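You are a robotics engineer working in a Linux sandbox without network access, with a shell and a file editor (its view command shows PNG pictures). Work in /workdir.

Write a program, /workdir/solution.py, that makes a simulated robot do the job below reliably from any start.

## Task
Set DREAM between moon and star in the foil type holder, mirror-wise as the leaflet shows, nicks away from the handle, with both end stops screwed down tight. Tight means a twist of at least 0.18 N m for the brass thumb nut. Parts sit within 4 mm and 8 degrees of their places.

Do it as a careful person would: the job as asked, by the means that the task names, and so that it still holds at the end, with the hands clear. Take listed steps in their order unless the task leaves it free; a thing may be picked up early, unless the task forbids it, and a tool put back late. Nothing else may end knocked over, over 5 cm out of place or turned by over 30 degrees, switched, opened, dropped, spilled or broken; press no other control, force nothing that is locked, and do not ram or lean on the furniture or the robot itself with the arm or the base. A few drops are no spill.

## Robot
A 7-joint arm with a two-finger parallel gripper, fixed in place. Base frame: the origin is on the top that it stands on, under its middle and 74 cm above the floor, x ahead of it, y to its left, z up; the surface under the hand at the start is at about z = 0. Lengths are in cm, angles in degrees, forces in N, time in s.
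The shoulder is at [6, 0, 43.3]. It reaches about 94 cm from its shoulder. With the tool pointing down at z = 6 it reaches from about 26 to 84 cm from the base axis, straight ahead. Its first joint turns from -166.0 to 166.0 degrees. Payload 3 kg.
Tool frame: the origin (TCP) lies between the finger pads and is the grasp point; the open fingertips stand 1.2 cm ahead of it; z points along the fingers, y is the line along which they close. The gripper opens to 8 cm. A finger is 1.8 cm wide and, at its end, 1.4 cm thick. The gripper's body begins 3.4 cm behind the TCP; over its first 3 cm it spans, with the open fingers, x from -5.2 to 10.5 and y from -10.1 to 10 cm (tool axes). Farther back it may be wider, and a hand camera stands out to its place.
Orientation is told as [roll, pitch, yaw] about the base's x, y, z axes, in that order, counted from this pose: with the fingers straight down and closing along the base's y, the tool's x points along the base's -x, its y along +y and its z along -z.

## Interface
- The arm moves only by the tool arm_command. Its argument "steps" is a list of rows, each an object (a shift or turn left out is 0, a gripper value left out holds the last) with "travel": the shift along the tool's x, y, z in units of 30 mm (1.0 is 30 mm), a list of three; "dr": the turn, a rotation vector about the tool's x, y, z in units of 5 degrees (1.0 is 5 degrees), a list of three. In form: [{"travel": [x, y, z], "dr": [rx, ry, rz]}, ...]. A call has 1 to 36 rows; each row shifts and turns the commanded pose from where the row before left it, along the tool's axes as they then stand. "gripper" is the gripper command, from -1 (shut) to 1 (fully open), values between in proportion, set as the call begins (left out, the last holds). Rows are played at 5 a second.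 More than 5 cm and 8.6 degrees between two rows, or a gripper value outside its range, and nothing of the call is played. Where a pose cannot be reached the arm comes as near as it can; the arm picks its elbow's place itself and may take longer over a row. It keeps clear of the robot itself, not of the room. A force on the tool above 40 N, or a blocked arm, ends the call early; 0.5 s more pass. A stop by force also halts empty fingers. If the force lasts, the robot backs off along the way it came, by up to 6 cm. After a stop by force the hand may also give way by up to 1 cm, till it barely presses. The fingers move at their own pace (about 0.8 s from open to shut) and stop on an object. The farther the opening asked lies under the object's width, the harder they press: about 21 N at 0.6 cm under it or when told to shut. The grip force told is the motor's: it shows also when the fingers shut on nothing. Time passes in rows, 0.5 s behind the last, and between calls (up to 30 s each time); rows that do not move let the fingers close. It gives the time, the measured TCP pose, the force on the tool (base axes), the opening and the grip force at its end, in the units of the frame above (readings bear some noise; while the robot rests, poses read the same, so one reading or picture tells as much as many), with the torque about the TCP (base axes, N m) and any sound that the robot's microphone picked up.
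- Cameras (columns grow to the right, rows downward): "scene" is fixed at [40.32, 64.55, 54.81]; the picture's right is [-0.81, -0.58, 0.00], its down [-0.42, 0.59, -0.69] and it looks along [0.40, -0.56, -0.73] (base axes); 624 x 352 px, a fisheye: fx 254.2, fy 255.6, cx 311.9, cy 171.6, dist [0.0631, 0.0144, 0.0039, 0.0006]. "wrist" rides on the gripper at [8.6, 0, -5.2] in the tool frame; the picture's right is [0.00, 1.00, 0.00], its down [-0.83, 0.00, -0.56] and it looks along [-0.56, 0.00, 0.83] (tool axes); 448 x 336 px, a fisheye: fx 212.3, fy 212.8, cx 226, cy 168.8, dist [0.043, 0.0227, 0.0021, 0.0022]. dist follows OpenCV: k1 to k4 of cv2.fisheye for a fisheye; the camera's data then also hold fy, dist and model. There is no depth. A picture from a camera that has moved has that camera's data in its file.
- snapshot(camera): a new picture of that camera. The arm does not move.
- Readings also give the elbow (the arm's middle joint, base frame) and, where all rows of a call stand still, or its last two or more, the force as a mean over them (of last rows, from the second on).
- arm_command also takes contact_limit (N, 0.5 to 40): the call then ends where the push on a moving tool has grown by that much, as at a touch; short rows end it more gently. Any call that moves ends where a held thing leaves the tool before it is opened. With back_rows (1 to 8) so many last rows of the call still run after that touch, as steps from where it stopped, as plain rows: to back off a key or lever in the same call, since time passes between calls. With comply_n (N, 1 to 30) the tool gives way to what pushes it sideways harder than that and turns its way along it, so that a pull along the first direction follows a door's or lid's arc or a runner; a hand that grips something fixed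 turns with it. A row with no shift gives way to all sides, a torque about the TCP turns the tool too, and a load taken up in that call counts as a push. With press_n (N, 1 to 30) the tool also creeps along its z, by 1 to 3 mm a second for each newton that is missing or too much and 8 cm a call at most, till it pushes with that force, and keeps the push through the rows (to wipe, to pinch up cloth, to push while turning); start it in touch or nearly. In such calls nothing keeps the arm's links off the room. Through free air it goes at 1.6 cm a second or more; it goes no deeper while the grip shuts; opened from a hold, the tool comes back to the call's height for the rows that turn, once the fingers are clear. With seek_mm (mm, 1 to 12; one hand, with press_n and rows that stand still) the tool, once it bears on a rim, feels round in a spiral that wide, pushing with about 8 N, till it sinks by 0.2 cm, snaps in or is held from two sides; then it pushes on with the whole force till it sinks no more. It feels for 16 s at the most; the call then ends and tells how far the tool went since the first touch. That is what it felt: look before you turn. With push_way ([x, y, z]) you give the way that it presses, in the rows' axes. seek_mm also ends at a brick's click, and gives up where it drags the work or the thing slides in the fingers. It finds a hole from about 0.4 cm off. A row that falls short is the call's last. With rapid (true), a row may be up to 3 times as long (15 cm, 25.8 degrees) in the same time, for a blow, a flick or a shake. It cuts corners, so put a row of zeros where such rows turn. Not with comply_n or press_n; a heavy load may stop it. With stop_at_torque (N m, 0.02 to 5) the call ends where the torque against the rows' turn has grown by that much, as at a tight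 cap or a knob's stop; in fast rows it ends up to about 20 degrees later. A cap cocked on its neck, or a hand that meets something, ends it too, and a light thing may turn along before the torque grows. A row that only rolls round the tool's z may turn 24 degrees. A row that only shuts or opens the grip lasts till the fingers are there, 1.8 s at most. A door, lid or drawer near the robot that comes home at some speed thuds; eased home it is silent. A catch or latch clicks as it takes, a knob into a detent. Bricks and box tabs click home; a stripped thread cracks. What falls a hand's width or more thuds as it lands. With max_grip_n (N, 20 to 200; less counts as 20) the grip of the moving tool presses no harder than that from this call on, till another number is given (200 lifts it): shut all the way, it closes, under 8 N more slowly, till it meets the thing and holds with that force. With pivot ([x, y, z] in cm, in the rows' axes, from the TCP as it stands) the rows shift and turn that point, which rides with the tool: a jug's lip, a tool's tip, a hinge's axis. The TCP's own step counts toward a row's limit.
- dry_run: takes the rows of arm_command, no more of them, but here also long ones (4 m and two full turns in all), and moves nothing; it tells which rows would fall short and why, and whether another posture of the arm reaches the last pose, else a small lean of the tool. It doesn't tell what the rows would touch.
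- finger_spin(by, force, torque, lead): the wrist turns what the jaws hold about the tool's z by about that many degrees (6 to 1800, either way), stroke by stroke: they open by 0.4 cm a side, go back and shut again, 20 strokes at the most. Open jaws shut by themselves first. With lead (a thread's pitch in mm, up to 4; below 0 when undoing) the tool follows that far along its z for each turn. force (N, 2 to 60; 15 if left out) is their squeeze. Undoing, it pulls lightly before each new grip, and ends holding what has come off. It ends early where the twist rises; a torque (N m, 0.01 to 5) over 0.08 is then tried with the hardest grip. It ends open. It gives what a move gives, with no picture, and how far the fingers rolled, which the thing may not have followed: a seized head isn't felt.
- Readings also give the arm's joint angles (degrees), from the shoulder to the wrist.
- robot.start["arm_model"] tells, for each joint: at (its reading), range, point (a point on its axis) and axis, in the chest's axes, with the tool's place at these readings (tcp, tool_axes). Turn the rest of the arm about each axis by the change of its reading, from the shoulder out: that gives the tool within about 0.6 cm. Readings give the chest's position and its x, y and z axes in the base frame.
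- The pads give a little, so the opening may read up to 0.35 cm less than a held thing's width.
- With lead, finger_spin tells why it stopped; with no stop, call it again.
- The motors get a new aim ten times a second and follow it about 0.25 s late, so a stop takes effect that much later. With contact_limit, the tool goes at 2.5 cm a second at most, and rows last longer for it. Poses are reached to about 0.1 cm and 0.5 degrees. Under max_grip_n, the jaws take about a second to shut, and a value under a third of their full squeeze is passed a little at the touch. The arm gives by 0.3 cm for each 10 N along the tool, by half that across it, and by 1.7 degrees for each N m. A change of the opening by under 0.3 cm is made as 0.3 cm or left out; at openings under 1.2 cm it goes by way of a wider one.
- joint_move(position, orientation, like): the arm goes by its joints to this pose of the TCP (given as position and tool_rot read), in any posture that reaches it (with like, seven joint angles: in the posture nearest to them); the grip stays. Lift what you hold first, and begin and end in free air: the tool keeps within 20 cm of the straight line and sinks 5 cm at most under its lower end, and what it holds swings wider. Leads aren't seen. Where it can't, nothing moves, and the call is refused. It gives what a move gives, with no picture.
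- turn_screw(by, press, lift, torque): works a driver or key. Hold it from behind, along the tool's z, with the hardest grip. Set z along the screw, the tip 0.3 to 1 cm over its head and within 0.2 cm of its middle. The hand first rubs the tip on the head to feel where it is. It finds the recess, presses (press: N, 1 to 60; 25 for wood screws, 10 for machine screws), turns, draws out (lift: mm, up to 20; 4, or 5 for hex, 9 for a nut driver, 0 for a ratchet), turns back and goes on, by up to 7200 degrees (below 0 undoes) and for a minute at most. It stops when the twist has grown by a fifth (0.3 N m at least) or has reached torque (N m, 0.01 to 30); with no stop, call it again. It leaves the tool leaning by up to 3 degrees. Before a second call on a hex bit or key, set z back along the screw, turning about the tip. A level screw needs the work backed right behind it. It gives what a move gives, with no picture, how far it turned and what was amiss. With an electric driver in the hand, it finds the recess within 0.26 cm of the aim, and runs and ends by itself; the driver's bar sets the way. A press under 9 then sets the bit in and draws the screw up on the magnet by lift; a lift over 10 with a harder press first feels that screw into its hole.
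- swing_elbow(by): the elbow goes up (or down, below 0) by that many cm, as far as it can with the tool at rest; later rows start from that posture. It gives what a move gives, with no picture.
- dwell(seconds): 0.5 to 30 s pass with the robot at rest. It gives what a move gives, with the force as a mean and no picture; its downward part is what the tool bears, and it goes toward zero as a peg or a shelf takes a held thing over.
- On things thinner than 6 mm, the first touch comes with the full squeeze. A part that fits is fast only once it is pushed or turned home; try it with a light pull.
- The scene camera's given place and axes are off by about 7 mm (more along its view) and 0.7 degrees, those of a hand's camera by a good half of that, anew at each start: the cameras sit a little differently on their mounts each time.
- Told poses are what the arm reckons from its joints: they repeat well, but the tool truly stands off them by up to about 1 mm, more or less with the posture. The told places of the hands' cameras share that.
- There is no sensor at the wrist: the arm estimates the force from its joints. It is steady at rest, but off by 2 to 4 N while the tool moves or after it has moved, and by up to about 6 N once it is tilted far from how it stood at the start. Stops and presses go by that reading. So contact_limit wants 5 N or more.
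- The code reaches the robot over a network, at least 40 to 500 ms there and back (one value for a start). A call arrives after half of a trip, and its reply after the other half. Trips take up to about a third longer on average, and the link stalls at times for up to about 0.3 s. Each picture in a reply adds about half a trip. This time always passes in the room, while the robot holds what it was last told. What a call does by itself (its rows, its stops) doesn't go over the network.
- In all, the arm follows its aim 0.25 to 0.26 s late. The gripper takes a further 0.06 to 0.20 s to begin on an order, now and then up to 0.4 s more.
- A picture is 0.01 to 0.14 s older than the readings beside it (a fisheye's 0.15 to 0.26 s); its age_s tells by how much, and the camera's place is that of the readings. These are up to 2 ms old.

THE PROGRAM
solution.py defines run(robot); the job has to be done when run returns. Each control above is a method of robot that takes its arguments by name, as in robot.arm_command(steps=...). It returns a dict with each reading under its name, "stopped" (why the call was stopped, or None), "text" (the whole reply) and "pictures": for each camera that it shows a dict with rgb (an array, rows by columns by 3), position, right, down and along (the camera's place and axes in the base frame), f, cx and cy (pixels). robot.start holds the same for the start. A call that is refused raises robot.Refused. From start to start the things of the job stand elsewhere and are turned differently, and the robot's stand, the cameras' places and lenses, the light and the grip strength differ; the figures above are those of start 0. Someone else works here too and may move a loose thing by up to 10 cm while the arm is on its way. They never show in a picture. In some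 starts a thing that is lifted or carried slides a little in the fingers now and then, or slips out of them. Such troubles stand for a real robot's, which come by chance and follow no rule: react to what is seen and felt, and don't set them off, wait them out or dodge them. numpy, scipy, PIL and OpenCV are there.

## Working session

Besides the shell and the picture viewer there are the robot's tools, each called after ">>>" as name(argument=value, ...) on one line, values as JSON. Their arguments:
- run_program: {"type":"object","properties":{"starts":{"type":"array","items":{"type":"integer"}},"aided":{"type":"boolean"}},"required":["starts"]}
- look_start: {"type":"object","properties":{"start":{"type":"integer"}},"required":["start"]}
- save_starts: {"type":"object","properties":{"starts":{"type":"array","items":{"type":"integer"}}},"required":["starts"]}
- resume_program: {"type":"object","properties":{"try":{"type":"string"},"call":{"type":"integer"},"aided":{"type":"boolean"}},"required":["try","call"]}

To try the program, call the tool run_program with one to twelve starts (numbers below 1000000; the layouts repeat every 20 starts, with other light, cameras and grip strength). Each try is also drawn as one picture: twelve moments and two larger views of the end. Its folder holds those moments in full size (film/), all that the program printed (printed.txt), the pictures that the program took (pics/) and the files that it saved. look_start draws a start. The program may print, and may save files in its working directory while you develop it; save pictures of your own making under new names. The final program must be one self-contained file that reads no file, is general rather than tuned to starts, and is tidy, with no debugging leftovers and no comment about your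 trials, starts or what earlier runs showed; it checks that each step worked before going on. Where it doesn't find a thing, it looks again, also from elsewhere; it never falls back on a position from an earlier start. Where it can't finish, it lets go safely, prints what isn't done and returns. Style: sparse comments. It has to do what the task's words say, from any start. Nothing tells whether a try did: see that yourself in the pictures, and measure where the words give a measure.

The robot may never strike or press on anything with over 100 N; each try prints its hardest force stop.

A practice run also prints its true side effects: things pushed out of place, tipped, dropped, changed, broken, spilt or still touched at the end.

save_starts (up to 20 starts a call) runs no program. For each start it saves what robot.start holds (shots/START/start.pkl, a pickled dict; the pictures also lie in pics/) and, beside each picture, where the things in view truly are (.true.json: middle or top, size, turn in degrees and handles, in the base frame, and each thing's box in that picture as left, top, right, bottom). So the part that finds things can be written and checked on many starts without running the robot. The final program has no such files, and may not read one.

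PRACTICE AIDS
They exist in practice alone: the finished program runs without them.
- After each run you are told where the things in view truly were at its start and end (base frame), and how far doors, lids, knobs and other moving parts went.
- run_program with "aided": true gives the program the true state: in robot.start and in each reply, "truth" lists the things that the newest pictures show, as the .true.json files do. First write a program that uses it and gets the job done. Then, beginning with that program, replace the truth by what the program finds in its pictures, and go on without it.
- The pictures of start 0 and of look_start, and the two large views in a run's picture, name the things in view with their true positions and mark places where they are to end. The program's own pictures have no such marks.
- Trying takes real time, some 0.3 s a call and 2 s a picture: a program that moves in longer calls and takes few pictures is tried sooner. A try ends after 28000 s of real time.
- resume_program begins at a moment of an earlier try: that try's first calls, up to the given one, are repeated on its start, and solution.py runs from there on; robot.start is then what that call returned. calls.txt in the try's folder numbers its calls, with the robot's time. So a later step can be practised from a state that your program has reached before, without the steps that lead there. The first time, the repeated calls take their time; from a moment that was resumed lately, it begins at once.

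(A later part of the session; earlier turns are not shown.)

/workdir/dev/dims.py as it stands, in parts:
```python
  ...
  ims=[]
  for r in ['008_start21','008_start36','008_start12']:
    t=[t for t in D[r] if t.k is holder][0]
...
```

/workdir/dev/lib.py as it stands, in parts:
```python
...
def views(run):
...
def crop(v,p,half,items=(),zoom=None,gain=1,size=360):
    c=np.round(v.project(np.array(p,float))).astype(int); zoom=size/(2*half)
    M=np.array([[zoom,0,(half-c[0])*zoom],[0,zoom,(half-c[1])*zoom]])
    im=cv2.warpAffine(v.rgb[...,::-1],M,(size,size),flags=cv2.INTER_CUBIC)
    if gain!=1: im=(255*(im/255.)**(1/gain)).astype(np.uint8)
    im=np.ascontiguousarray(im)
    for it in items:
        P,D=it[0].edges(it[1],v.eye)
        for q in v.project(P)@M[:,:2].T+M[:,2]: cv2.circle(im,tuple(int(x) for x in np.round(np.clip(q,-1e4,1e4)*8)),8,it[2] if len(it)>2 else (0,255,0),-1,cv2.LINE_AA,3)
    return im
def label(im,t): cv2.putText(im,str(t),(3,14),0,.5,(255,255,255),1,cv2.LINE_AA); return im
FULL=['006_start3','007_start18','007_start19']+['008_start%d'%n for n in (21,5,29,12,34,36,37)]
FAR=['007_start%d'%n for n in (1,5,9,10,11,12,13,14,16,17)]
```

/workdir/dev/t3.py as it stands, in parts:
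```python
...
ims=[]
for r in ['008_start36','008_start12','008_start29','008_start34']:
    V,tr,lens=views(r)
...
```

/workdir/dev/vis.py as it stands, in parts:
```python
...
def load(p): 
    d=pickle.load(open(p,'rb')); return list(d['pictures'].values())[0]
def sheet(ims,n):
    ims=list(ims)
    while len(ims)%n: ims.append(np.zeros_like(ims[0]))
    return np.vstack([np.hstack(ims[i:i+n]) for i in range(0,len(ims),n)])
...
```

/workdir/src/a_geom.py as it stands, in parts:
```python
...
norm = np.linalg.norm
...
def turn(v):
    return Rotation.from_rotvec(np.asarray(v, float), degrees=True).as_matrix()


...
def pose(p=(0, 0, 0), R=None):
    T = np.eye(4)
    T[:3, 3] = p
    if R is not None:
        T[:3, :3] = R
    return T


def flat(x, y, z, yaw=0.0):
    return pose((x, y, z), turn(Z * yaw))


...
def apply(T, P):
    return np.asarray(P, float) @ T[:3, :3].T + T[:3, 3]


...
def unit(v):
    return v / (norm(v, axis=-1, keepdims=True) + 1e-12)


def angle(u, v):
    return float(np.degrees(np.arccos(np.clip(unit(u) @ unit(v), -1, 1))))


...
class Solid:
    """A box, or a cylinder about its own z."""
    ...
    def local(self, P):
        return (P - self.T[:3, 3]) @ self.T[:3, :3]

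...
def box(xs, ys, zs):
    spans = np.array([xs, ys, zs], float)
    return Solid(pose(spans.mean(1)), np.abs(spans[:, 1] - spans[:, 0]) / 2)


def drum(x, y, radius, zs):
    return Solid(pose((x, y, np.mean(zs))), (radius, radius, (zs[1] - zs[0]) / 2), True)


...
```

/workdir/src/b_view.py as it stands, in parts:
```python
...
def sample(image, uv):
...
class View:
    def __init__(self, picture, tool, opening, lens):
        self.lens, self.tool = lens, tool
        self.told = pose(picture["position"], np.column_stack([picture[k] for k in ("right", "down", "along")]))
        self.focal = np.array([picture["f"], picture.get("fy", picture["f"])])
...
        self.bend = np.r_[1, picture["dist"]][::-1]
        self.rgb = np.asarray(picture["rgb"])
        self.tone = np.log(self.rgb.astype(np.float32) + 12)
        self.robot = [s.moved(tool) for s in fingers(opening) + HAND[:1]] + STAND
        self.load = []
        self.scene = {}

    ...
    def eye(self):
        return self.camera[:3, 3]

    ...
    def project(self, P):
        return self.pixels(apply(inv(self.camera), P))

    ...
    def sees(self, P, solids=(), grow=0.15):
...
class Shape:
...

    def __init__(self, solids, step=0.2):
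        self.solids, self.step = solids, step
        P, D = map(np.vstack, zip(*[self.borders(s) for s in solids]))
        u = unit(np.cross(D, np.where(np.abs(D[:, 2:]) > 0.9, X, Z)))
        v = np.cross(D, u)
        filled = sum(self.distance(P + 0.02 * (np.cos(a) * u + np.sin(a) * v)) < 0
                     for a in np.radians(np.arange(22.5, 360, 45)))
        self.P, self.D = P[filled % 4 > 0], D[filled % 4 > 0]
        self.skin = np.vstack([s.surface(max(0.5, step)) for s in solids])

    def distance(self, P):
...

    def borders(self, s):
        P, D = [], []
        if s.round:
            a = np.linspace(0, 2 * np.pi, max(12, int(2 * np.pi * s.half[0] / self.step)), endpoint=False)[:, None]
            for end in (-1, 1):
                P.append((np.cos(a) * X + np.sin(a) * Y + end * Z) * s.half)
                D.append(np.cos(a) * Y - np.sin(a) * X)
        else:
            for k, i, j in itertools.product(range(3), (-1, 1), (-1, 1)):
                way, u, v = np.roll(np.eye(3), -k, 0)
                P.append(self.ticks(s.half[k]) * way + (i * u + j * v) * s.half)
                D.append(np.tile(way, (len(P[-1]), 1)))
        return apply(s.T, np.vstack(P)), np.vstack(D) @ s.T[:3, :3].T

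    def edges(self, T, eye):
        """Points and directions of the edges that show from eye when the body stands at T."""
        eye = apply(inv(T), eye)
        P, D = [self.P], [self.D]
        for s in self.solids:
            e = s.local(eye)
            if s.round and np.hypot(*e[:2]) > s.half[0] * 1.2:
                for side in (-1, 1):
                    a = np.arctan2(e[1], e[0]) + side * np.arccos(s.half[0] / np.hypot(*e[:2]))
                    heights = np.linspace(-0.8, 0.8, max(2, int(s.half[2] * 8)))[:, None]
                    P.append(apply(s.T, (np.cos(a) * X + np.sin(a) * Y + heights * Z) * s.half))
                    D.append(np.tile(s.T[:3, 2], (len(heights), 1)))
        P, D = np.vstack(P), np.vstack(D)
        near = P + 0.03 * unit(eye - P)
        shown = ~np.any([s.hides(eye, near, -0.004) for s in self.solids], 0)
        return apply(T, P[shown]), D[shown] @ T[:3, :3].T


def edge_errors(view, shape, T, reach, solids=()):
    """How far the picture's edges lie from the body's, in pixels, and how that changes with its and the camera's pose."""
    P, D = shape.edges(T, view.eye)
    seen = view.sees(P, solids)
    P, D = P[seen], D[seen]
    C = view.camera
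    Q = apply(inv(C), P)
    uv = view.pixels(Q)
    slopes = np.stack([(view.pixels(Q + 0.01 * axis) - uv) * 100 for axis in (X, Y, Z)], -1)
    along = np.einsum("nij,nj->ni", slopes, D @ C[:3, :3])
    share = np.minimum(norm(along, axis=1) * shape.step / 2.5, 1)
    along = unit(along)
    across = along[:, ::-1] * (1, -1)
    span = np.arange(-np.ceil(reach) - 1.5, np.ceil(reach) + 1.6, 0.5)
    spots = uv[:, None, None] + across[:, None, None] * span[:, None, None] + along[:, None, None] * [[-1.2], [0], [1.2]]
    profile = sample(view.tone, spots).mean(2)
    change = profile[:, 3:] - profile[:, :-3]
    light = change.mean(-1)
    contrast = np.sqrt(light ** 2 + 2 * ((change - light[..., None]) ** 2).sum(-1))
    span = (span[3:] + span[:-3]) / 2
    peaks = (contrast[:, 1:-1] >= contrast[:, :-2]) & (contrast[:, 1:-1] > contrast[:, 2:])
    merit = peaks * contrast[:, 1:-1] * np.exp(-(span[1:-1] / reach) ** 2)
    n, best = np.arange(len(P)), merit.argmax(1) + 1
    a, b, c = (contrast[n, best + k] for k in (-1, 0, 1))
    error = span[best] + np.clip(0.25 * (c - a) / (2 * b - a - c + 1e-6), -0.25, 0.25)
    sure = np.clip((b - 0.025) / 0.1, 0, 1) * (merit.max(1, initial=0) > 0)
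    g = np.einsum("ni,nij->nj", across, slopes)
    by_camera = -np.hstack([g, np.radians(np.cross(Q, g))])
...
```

```bash
cd /workdir
sed -i 's/self.middle = np.array(\[picture\["cx"\], picture\["cy"\]\])/self.middle = np.array([picture["cx"], picture["cy"]]) - 0.5/' src/b_view.py
cd dev && OMP_NUM_THREADS=1 python3 dims2.py 0 | head -2 && cat > gl.py <<'E'
from lib import *
C=pickle.load(open('cal0.pkl','rb')); G={}
g=(np.arange(150)-74.5)/50; GX,GY=np.meshgrid(g,-g); GP=np.stack([GX,GY,0*GX+2.3],-1)
for r in FULL:
    V,tr,lens=views(r); lens.fix=C[r][0]
    for n,T in C[r][2]:
        if 'letter' in n or 'orna' in n:
            k=n[-1] if 'letter' in n else n[:4]
            for v in V:
                d=v.eye-T[:3,3]
                if norm(d)<24 and angle(d,Z)<33 and v.sees(apply(T,GP[::30,::30].reshape(-1,3))).all():
                    a=sample(v.rgb.astype(np.float32),v.project(apply(T,GP)))[...,:2].mean(-1)
                    lo,hi=np.percentile(a[30:120,40:110],(8,90)); G.setdefault(k,[]).append(np.clip((a-lo)/(hi-lo),-.1,1.1).astype(np.float32))
out={}
for k,L in G.items():
    m=np.mean(L,0)
    for it in range(2):
        Ws=[]
        for a in L:
            try: _,W=cv2.findTransformECC(m,a,np.eye(2,3,dtype=np.float32),cv2.MOTION_EUCLIDEAN,(3,30,1e-4),None,3)
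            except Exception: W=np.eye(2,3,dtype=np.float32)
            Ws.append(W)
        Wm=np.median(Ws,0)-np.eye(2,3)
        m=np.median([cv2.warpAffine(a,W-Wm,(150,150),flags=cv2.WARP_INVERSE_MAP|1,borderMode=1) for a,W in zip(L,Ws)],0).astype(np.float32)
    out[k]=m
pickle.dump(out,open('glyph.pkl','wb'))
ims=[]
for k,m in sorted(out.items()):
    im=cv2.cvtColor(cv2.resize(np.clip(m*200+25,0,255).astype(np.uint8),(360,360)),cv2.COLOR_GRAY2BGR)
    for i in range(0,361,60):
        for j in range(0,361,60): cv2.drawMarker(im,(i,j),(0,0,255),0,5)
    ims.append(label(im,f'{k} {len(G[k])}'))
cv2.imwrite('/workdir/v/a.png',sheet(ims,5))
E
python3 gl.py
```

```text
rms 0.41858605062011467 77965.79971095714
{'L': 14.43, 'W': 3.17, 'H': 0.8, 'l': 7.75, 'w': 2.47, 'floor': 2.22, 'c': 1.51, 'top': 2.87, 'sx': 12.81, 'sr': 0.25, 'sz': 2.99, 'bx': 10.62, 'by': 11.12, 'a': 3.14, 'b': 1.25, 'ft': 0.61, 'up': 1.12, 'sh': 2.49, 'w_star': 1.15, 'w_m': 1.24, 'w_a': 1.15, 'w_e': 0.83, 'w_r': 0.96, 'w_d': 1.02, 'w_moon': 0.95, 'w_k': 0.97, 'w_l': 0.8, 'w_p': 0.87, 'td': 1.25, 'th': 1.95, 'nr': 1.27, 'nh': 1.84, 'nc': 0.86, 'ncr': 0.75, 'hx': 1.77, 'hr': 0.29, 'nhr': 0.25}
```

View /workdir/v/a.png

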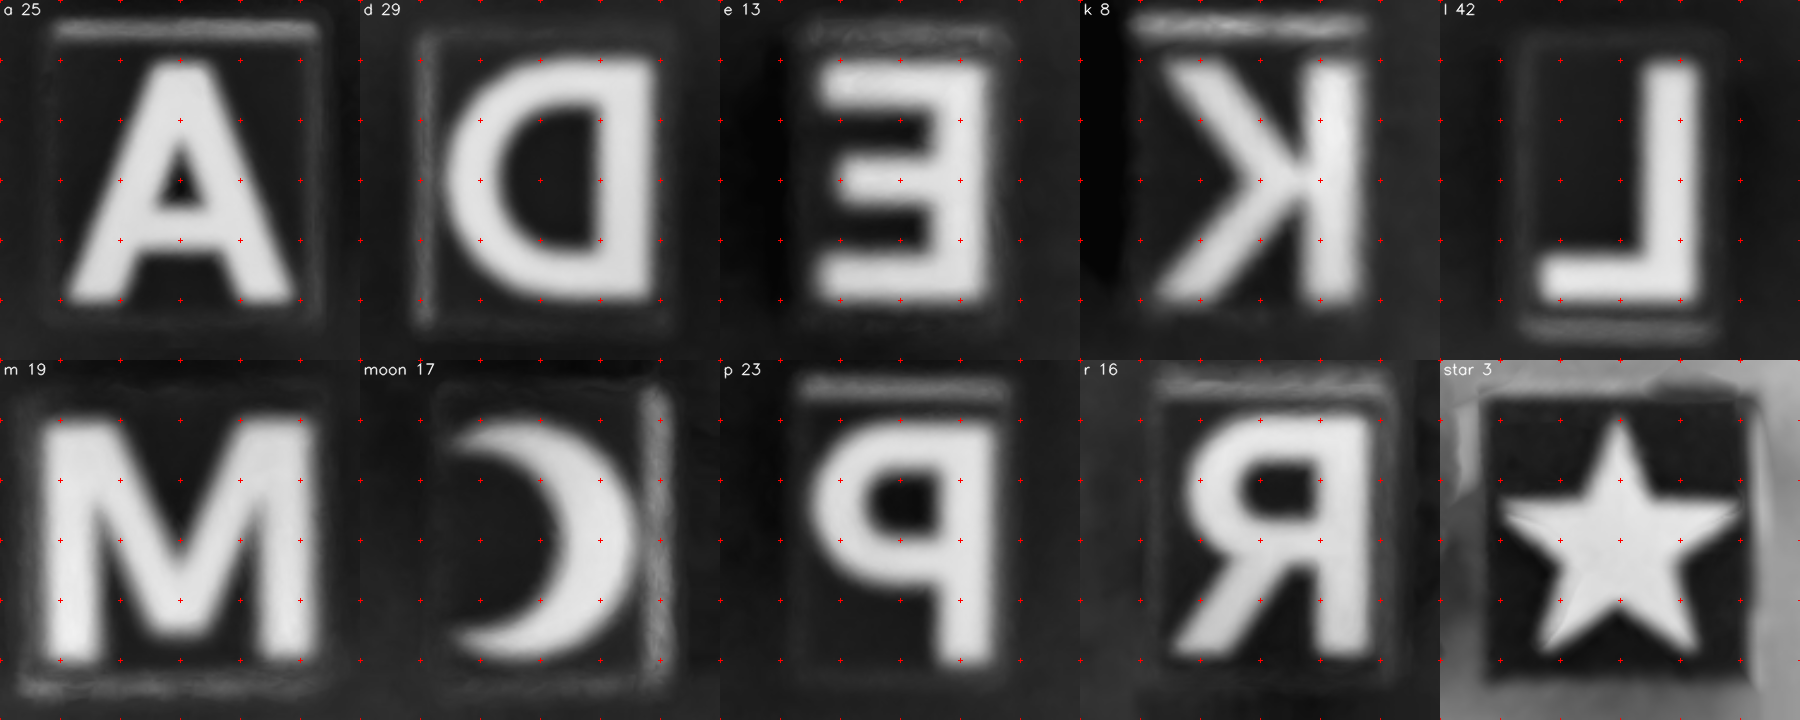

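```bash
cd /workdir && python3 - <<'E'
t=open('src/b_view.py').read()
t=t.replace('''    """A body made of solids, with points along its edges."""

    def __init__(self, solids, step=0.2):
        self.solids, self.step = solids, step
''','''    """A body made of solids, with points along its edges and along its marks (outline, height, facing)."""

    def __init__(self, solids, marks=(), step=0.2, plain=()):
        self.solids, self.step, self.plain = [*solids, *plain], step, plain
        self.marks = [self.traced(*mark) for mark in marks]
''')
t=t.replace("for s in solids])\n\n    def distance","for s in self.solids])\n\n    def distance")
t=t.replace('''    def borders(self, s):''','''    def traced(self, outline, height, facing):
        """Points round an outline that has the brighter side on its left."""
        corners = np.c_[np.vstack([outline, outline[:1]]), np.full(len(outline) + 1, height)]
        run = np.r_[0, np.cumsum(norm(np.diff(corners, axis=0), axis=1))]
        at = np.linspace(0, run[-1], max(16, int(run[-1] / self.step)), endpoint=False) + 0.03
        side = np.searchsorted(run, at) - 1
        D = unit(np.diff(corners, axis=0))[side]
        return corners[side] + D * (at - run[side])[:, None], D * facing, facing

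    def borders(self, s):''')
t=t.replace('''        for s in self.solids:
            e = s.local(eye)
            if s.round and np.hypot''','''        for s in self.solids:
            e = s.local(eye)
            if s.round and s not in self.plain and np.hypot''')
t=t.replace('''        P, D = np.vstack(P), np.vstack(D)
        near =''','''        bare = sum(map(len, P))
        for points, ways, facing in self.marks:
            if facing * unit(eye - points[0])[2] > 0.2:
                P.append(points)
                D.append(ways)
        P, D = np.vstack(P), np.vstack(D)
        near =''')
t=t.replace("D[shown] @ T[:3, :3].T\n","D[shown] @ T[:3, :3].T, np.flatnonzero(shown) >= bare\n")
t=t.replace('"""Points and directions of the edges that show from eye when the body stands at T."""','"""Points and directions of the edges that show from eye with the body at T, and which are marks."""')
t=t.replace('''    P, D = shape.edges(T, view.eye)
    seen = view.sees(P, solids)
    P, D = P[seen], D[seen]
''','''    P, D, marked = shape.edges(T, view.eye)
    seen = view.sees(P, solids)
    P, D, marked = P[seen], D[seen], marked[seen]
''')
t=t.replace('''    span = (span[3:]''','''    contrast[marked] = np.maximum(light[marked], 0)
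    share[marked] *= 2
    span = (span[3:]''')
open('src/b_view.py','w').write(t)
t=open('dev/lib.py').read().replace("P,D=it[0].edges","P,D,_=it[0].edges"); open('dev/lib.py','w').write(t)
E
cat > src/c_kit.py <<'E'
# ---------------------------------------------------------------- the kit

def arc(x, y, rx, ry, start, end):
    return [(x + rx * np.cos(a), y + ry * np.sin(a)) for a in np.radians(np.linspace(start, end, 17))]


def both_sides(half):
    return half + [(-x, y) for x, y in half[::-1] if x]


def hole(x, radius):
    return arc(x, 0, radius, radius, 360, 0)[:-1]


# Width of each piece of type, and the outlines of its face with the nick toward -y.
FACES = {
    "star": (2.4, [[(-r * np.sin(a), r * np.cos(a) - 0.105)
                    for a, r in zip(np.radians(np.arange(0, 360, 36)), [1.105, 0.44] * 5)]]),
    "moon": (1.9, [arc(-0.22, 0, 1, 1, -124, 124) + arc(-0.64, 0, 0.83, 0.83, 95, -95)]),
    "M": (2.6, [both_sides([(0.2, -0.78), (0.68, 0.32), (0.68, -1), (1.13, -1), (1.13, 1), (0.55, 1), (0, -0.2)])]),
    "A": (2.3, [both_sides([(0.35, -0.6), (0.49, -1), (0.97, -1), (0.21, 1)]), [(0, 0.33), (0.21, -0.24), (-0.21, -0.24)]]),
    "E": (1.8, [[(-0.7, -1), (0.7, -1), (0.7, 1), (-0.7, 1), (-0.7, 0.62), (0.24, 0.62), (0.24, 0.19), (-0.54, 0.19),
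                 (-0.54, -0.19), (0.24, -0.19), (0.24, -0.62), (-0.7, -0.62)]]),
    "R": (2.0, [[(-0.83, -1), (-0.33, -1), (0.2, -0.24), (0.38, -0.24), (0.38, -1), (0.83, -1), (0.83, 1)]
                + arc(-0.08, 0.38, 0.62, 0.62, 90, 248), [(0.38, 0.63), (0.38, 0.13)] + arc(-0.03, 0.38, 0.23, 0.25, 270, 90)]),
    "D": (2.15, [[(0.87, -1), (0.87, 1)] + arc(0.13, 0, 1, 1, 90, 270),
                 [(0.41, 0.62), (0.41, -0.62)] + arc(0.13, 0, 0.56, 0.62, 270, 90)]),
    "K": (2.05, [[(-0.86, -1), (-0.36, -1), (0.39, -0.12), (0.39, -1), (0.86, -1), (0.86, 1), (0.39, 1), (0.39, 0.12),
                  (-0.3, 1), (-0.8, 1), (-0.08, 0)]]),
    "L": (1.6, [[(-0.66, -1), (0.66, -1), (0.66, 1), (0.2, 1), (0.2, -0.62), (-0.66, -0.62)]]),
    "P": (1.85, [[(0.32, -0.36), (0.32, -1), (0.76, -1), (0.76, 1)] + arc(-0.08, 0.32, 0.68, 0.68, 90, 270),
                 [(0.32, 0.62), (0.32, 0.02)] + arc(-0.04, 0.32, 0.28, 0.3, 270, 90)]),
}
LINE = ["star", "M", "A", "E", "R", "D", "moon"]
BOARD_TOP, PLATE_TOP, FLOOR, WALL_TOP, STUD_TOP, STUD_X = 1.2, 0.8, 2.2, 2.9, 3.0, 12.81
FOOT, HOLE_X, FACE_Z = 0.6, 1.8, 1.3

# Parts have their origin in the middle of their body; the holder has its own under the channel, its handle toward +y.
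SHAPES = {name: Shape([box((-w / 2, w / 2), (-1.25, 1.25), (-1, 1))], [(o, FACE_Z, 1) for o in outlines])
          for name, (w, outlines) in FACES.items()}
SHAPES["stop"] = Shape([box((-3.18, 3.18), (-1.25, 1.25), (-1.3, FOOT - 1.3)), box((-3.18, -2), (-1.25, 1.25), (FOOT - 1.3, 1.26))],
                       [(hole(HOLE_X, 0.3), FOOT - 1.3, 1), (hole(HOLE_X, 0.3), -1.3, -1)])
SHAPES["nut"] = Shape([drum(0, 0, 1.28, (-0.17, 0.86)), drum(0, 0, 0.75, (-1, -0.17))],
                      [(hole(0, 0.26), 1, 1), (hole(0, 0.26), -1, -1)])
SHAPES["holder"] = Shape(
    [box((-14.43, 14.43), (-3.18, 3.18), (0, PLATE_TOP)), box((-7.75, 7.75), (-2.48, 2.48), (PLATE_TOP, FLOOR)),
     *[box((-7.75, 7.75), (1.5 * side, 2.48 * side), (FLOOR, WALL_TOP)) for side in (-1, 1)],
     *[drum(STUD_X * side, 0, 0.25, (PLATE_TOP, STUD_TOP)) for side in (-1, 1)]], step=0.3,
    plain=[Solid(pose((0, 7.9, 2.1), turn(X * 90)), (1.3, 1.3, 3.1), True), box((-0.45, 0.45), (2.5, 5), (1.6, 2.6))])
SHAPES["board"] = Shape([box((-10.62, 10.62), (-11.12, 11.12), (BOARD_TOP, BOARD_TOP + 0.012))], step=0.8,
                        plain=[box((-11.5, 11.5), (-12, 12), (0, BOARD_TOP))])


E
cat >> dev/lib.py <<'E'
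def kind_of(n):
    for k,q in (('holder','holder'),('type board','board'),('end stop','stop'),('thumb nut','nut'),('star orn','star'),('moon orn','moon'),('type leaflet','leaflet')):
        if k in n: return q
    if 'brass letter' in n: return n[-1].upper()
def true_pose(t):
    k=kind_of(t['name']); T=flat(*t['centre'][:2],t['foot_top_z'][0]+{'stop':1.3,'holder':0,'board':0,'leaflet':0}.get(k,1),t['yaw'])
    if t['tilt']>20: T[2,3]=t['centre'][2]
    return T@pose((0,-3.88,0)) if k=='holder' else T
E
cat > dev/t4.py <<'E'
from lib import *
ims=[]
for r,idx in [('008_start12',(2,9)),('008_start5',(4,6)),('007_start18',(2,4)),('008_start34',(3,4)),('007_start10',(3,9)),('007_start13',(2,5))]:
    V,tr,lens=views(r)
    for i in idx:
        v=V[i]; t=cv2.GaussianBlur(v.tone,(0,0),.8); a=t[...,0]-t[...,2]
        h,e=np.histogram(a[:220],np.arange(.15,1.2,.02)); w=e[h.argmax()]+.01
        im=cv2.applyColorMap(np.clip((a-w+1.1)/1.8*255,0,255).astype(np.uint8),cv2.COLORMAP_TURBO)
        ims.append(label(im,f'{r} {w:.2f}'))
cv2.imwrite('/workdir/v/a.png',sheet(ims,4))
for r in FULL+FAR:
    V,tr,lens=views(r); S={}
    for t in tr:
        k=kind_of(t['name'])
        if k not in('holder','board','stop','leaflet'): continue
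        T=true_pose(t)
        sets={'holder':{'grey':[(x,0,2.2) for x in range(-6,7,2)],'wood':[(x,8,0) for x in (-10,-6,6,10)],'red':[(0,8,3)]},'board':{'felt':[(x,y,1.2) for x in(-9,0,9) for y in(-10,0,10)]},'stop':{'stop':[(0,0,-.7)]},'leaflet':{'leaf':[(x,-9.6+z*.51,z) for x in range(-18,19,4) for z in (3,8,13)]}}[k]
        for n,P in sets.items():
            P=apply(T,P)
            for v in V[:11]:
                s=v.sees(P); S.setdefault(n,[]).extend(sample(v.tone,v.project(P))[s])
    o=r[4:].ljust(8)
    for n in ('wood','felt','grey','stop','leaf','red'):
        if not len(S.get(n,[])): continue
        a=np.array(S[n]); q=np.percentile(a[:,0]-a[:,2],(15,50,85)); o+=f' {n} {q[0]:.2f} {q[1]:.2f} {q[2]:.2f} g{np.median(a[:,1]-(a[:,0]+a[:,2])/2):.2f} l{np.median(a[:,1]):.1f}'
    print(o.replace('0.','.'))
E
cd dev && python3 t4.py
```

```text
start3   wood .35 .37 .39 g.03 l5.1 felt -.31 -.26 -.17 g-.08 l4.2 grey -.02 .03 .04 g-.02 l4.8 stop -.01 .00 .01 g-.03 l4.2 leaf .21 .22 .24 g.01 l4.9 red .34 .41 .49 g-.30 l4.2
start18  wood .50 .51 .54 g.04 l5.1 felt -.15 -.10 .02 g-.06 l4.2 grey .14 .16 .18 g-.01 l4.8 stop .14 .18 .21 g-.02 l4.2 leaf .27 .30 .33 g.01 l4.8 red .58 .63 .69 g-.32 l4.1
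start19  wood .37 .39 .41 g.03 l5.0 felt -.30 -.26 -.17 g-.09 l4.2 grey -.01 .02 .04 g-.03 l4.7 stop -.02 .00 .01 g-.04 l4.1 leaf .20 .22 .24 g-.01 l4.8 red .40 .48 .50 g-.29 l4.1
start21  wood .52 .55 .58 g.04 l5.0 felt -.15 -.10 -.01 g-.07 l4.1 grey .13 .16 .18 g-.02 l4.6 stop .16 .16 .17 g-.02 l4.1 leaf .33 .35 .36 g.00 l4.7 red .53 .62 .66 g-.29 l4.1
start5   wood .32 .35 .39 g.03 l5.2 felt -.28 -.24 -.18 g-.07 l4.3 grey -.01 .02 .05 g-.02 l4.9 stop .00 .02 .02 g-.02 l4.4 leaf .24 .26 .27 g.01 l4.8 red .28 .40 .46 g-.27 l4.4
start29  wood .49 .51 .53 g.05 l5.2 felt -.16 -.12 -.03 g-.06 l4.3 grey .16 .17 .18 g-.00 l4.9 stop .15 .16 .17 g-.01 l4.3 leaf .32 .33 .35 g.02 l4.9 red .54 .57 .66 g-.27 l4.3
start12  wood .38 .40 .42 g.05 l5.2 felt -.29 -.21 -.03 g-.07 l4.4 grey .03 .07 .09 g-.00 l4.9 stop .01 .02 .05 g-.01 l4.3 leaf .23 .24 .26 g.02 l5.1 red .44 .48 .55 g-.29 l4.4
start34  wood .34 .36 .37 g.03 l5.3 felt -.31 -.26 -.19 g-.08 l4.4 grey .01 .02 .03 g-.02 l5.1 stop .02 .03 .03 g-.02 l4.4 leaf .17 .18 .19 g-.00 l5.1 red .38 .40 .48 g-.29 l4.5
start36  wood .32 .36 .39 g.05 l5.2 felt -.30 -.24 -.04 g-.05 l4.3 grey -.02 .02 .03 g.00 l4.9 stop .01 .03 .04 g-.00 l4.4 leaf .13 .14 .17 g.03 l5.0 red .31 .46 .48 g-.22 l4.4
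start37  wood .42 .44 .46 g.05 l5.2 felt -.23 -.17 -.05 g-.06 l4.3 grey .08 .10 .11 g.00 l4.9 stop .09 .10 .12 g-.00 l4.3 leaf .26 .28 .30 g.02 l4.9 red .41 .49 .53 g-.27 l4.3
start1   wood .48 .51 .55 g.05 l5.0 felt -.19 -.15 -.09 g-.06 l4.1 grey .11 .13 .14 g.00 l4.6 stop .12 .13 .16 g-.01 l4.1 leaf .24 .27 .31 g.02 l4.6 red .51 .58 .63 g-.29 l4.1
start5   wood .32 .35 .39 g.03 l5.2 felt -.28 -.24 -.18 g-.07 l4.3 grey -.01 .02 .05 g-.01 l4.9 stop .00 .01 .02 g-.02 l4.5 leaf .24 .25 .27 g.01 l4.8 red .30 .39 .46 g-.27 l4.4
start9   wood .39 .41 .43 g.06 l5.1 felt -.27 -.22 -.11 g-.05 l4.2 grey .03 .06 .08 g.00 l4.8 stop .03 .06 .07 g.00 l4.2 leaf .22 .24 .26 g.03 l4.9 red .38 .45 .50 g-.23 l4.3
start10  wood .57 .59 .62 g.07 l5.0 felt -.11 -.06 .05 g-.05 l4.1 grey .16 .19 .22 g.00 l4.7 stop .19 .21 .21 g-.00 l4.0 leaf .39 .41 .44 g.03 l4.8 red .59 .63 .72 g-.27 l4.1
start11  wood .40 .42 .43 g.05 l5.2 felt -.26 -.20 .03 g-.06 l4.3 grey .06 .07 .08 g-.00 l5.0 stop .05 .07 .07 g-.01 l4.3 leaf .21 .22 .24 g.02 l5.1 red .44 .46 .56 g-.27 l4.4
start12  wood .38 .40 .42 g.05 l5.2 felt -.29 -.21 -.04 g-.07 l4.4 grey .02 .07 .09 g-.00 l4.9 stop .01 .03 .04 g-.02 l4.3 leaf .23 .24 .25 g.02 l5.1 red .44 .48 .55 g-.29 l4.4
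start13  wood .28 .31 .34 g.04 l4.9 felt -.39 -.33 -.25 g-.07 l4.0 grey -.07 -.04 -.01 g-.01 l4.5 stop -.07 -.06 -.05 g-.02 l4.0 leaf .17 .19 .21 g.01 l4.5 red .25 .36 .44 g-.22 l4.1
start14  wood .40 .41 .43 g.04 l5.1 felt -.25 -.20 -.13 g-.07 l4.2 grey .06 .08 .10 g-.01 l5.0 stop .06 .09 .10 g-.02 l4.3 leaf .22 .24 .26 g.01 l4.9 red .41 .43 .46 g-.26 l4.4
start16  wood .48 .52 .55 g.06 l5.0 felt -.15 -.08 .01 g-.05 l4.1 grey .15 .18 .20 g.01 l4.7 stop .15 .16 .18 g-.00 l4.2 leaf .36 .38 .40 g.03 l4.6 red .50 .59 .66 g-.29 l4.1
start17  wood .34 .36 .39 g.06 l5.1 felt -.33 -.27 -.16 g-.04 l4.3 grey -.02 .03 .06 g.01 l4.8 stop -.02 -.01 .02 g.00 l4.3 leaf .22 .24 .26 g.03 l4.9 red .32 .39 .44 g-.24 l4.3
```

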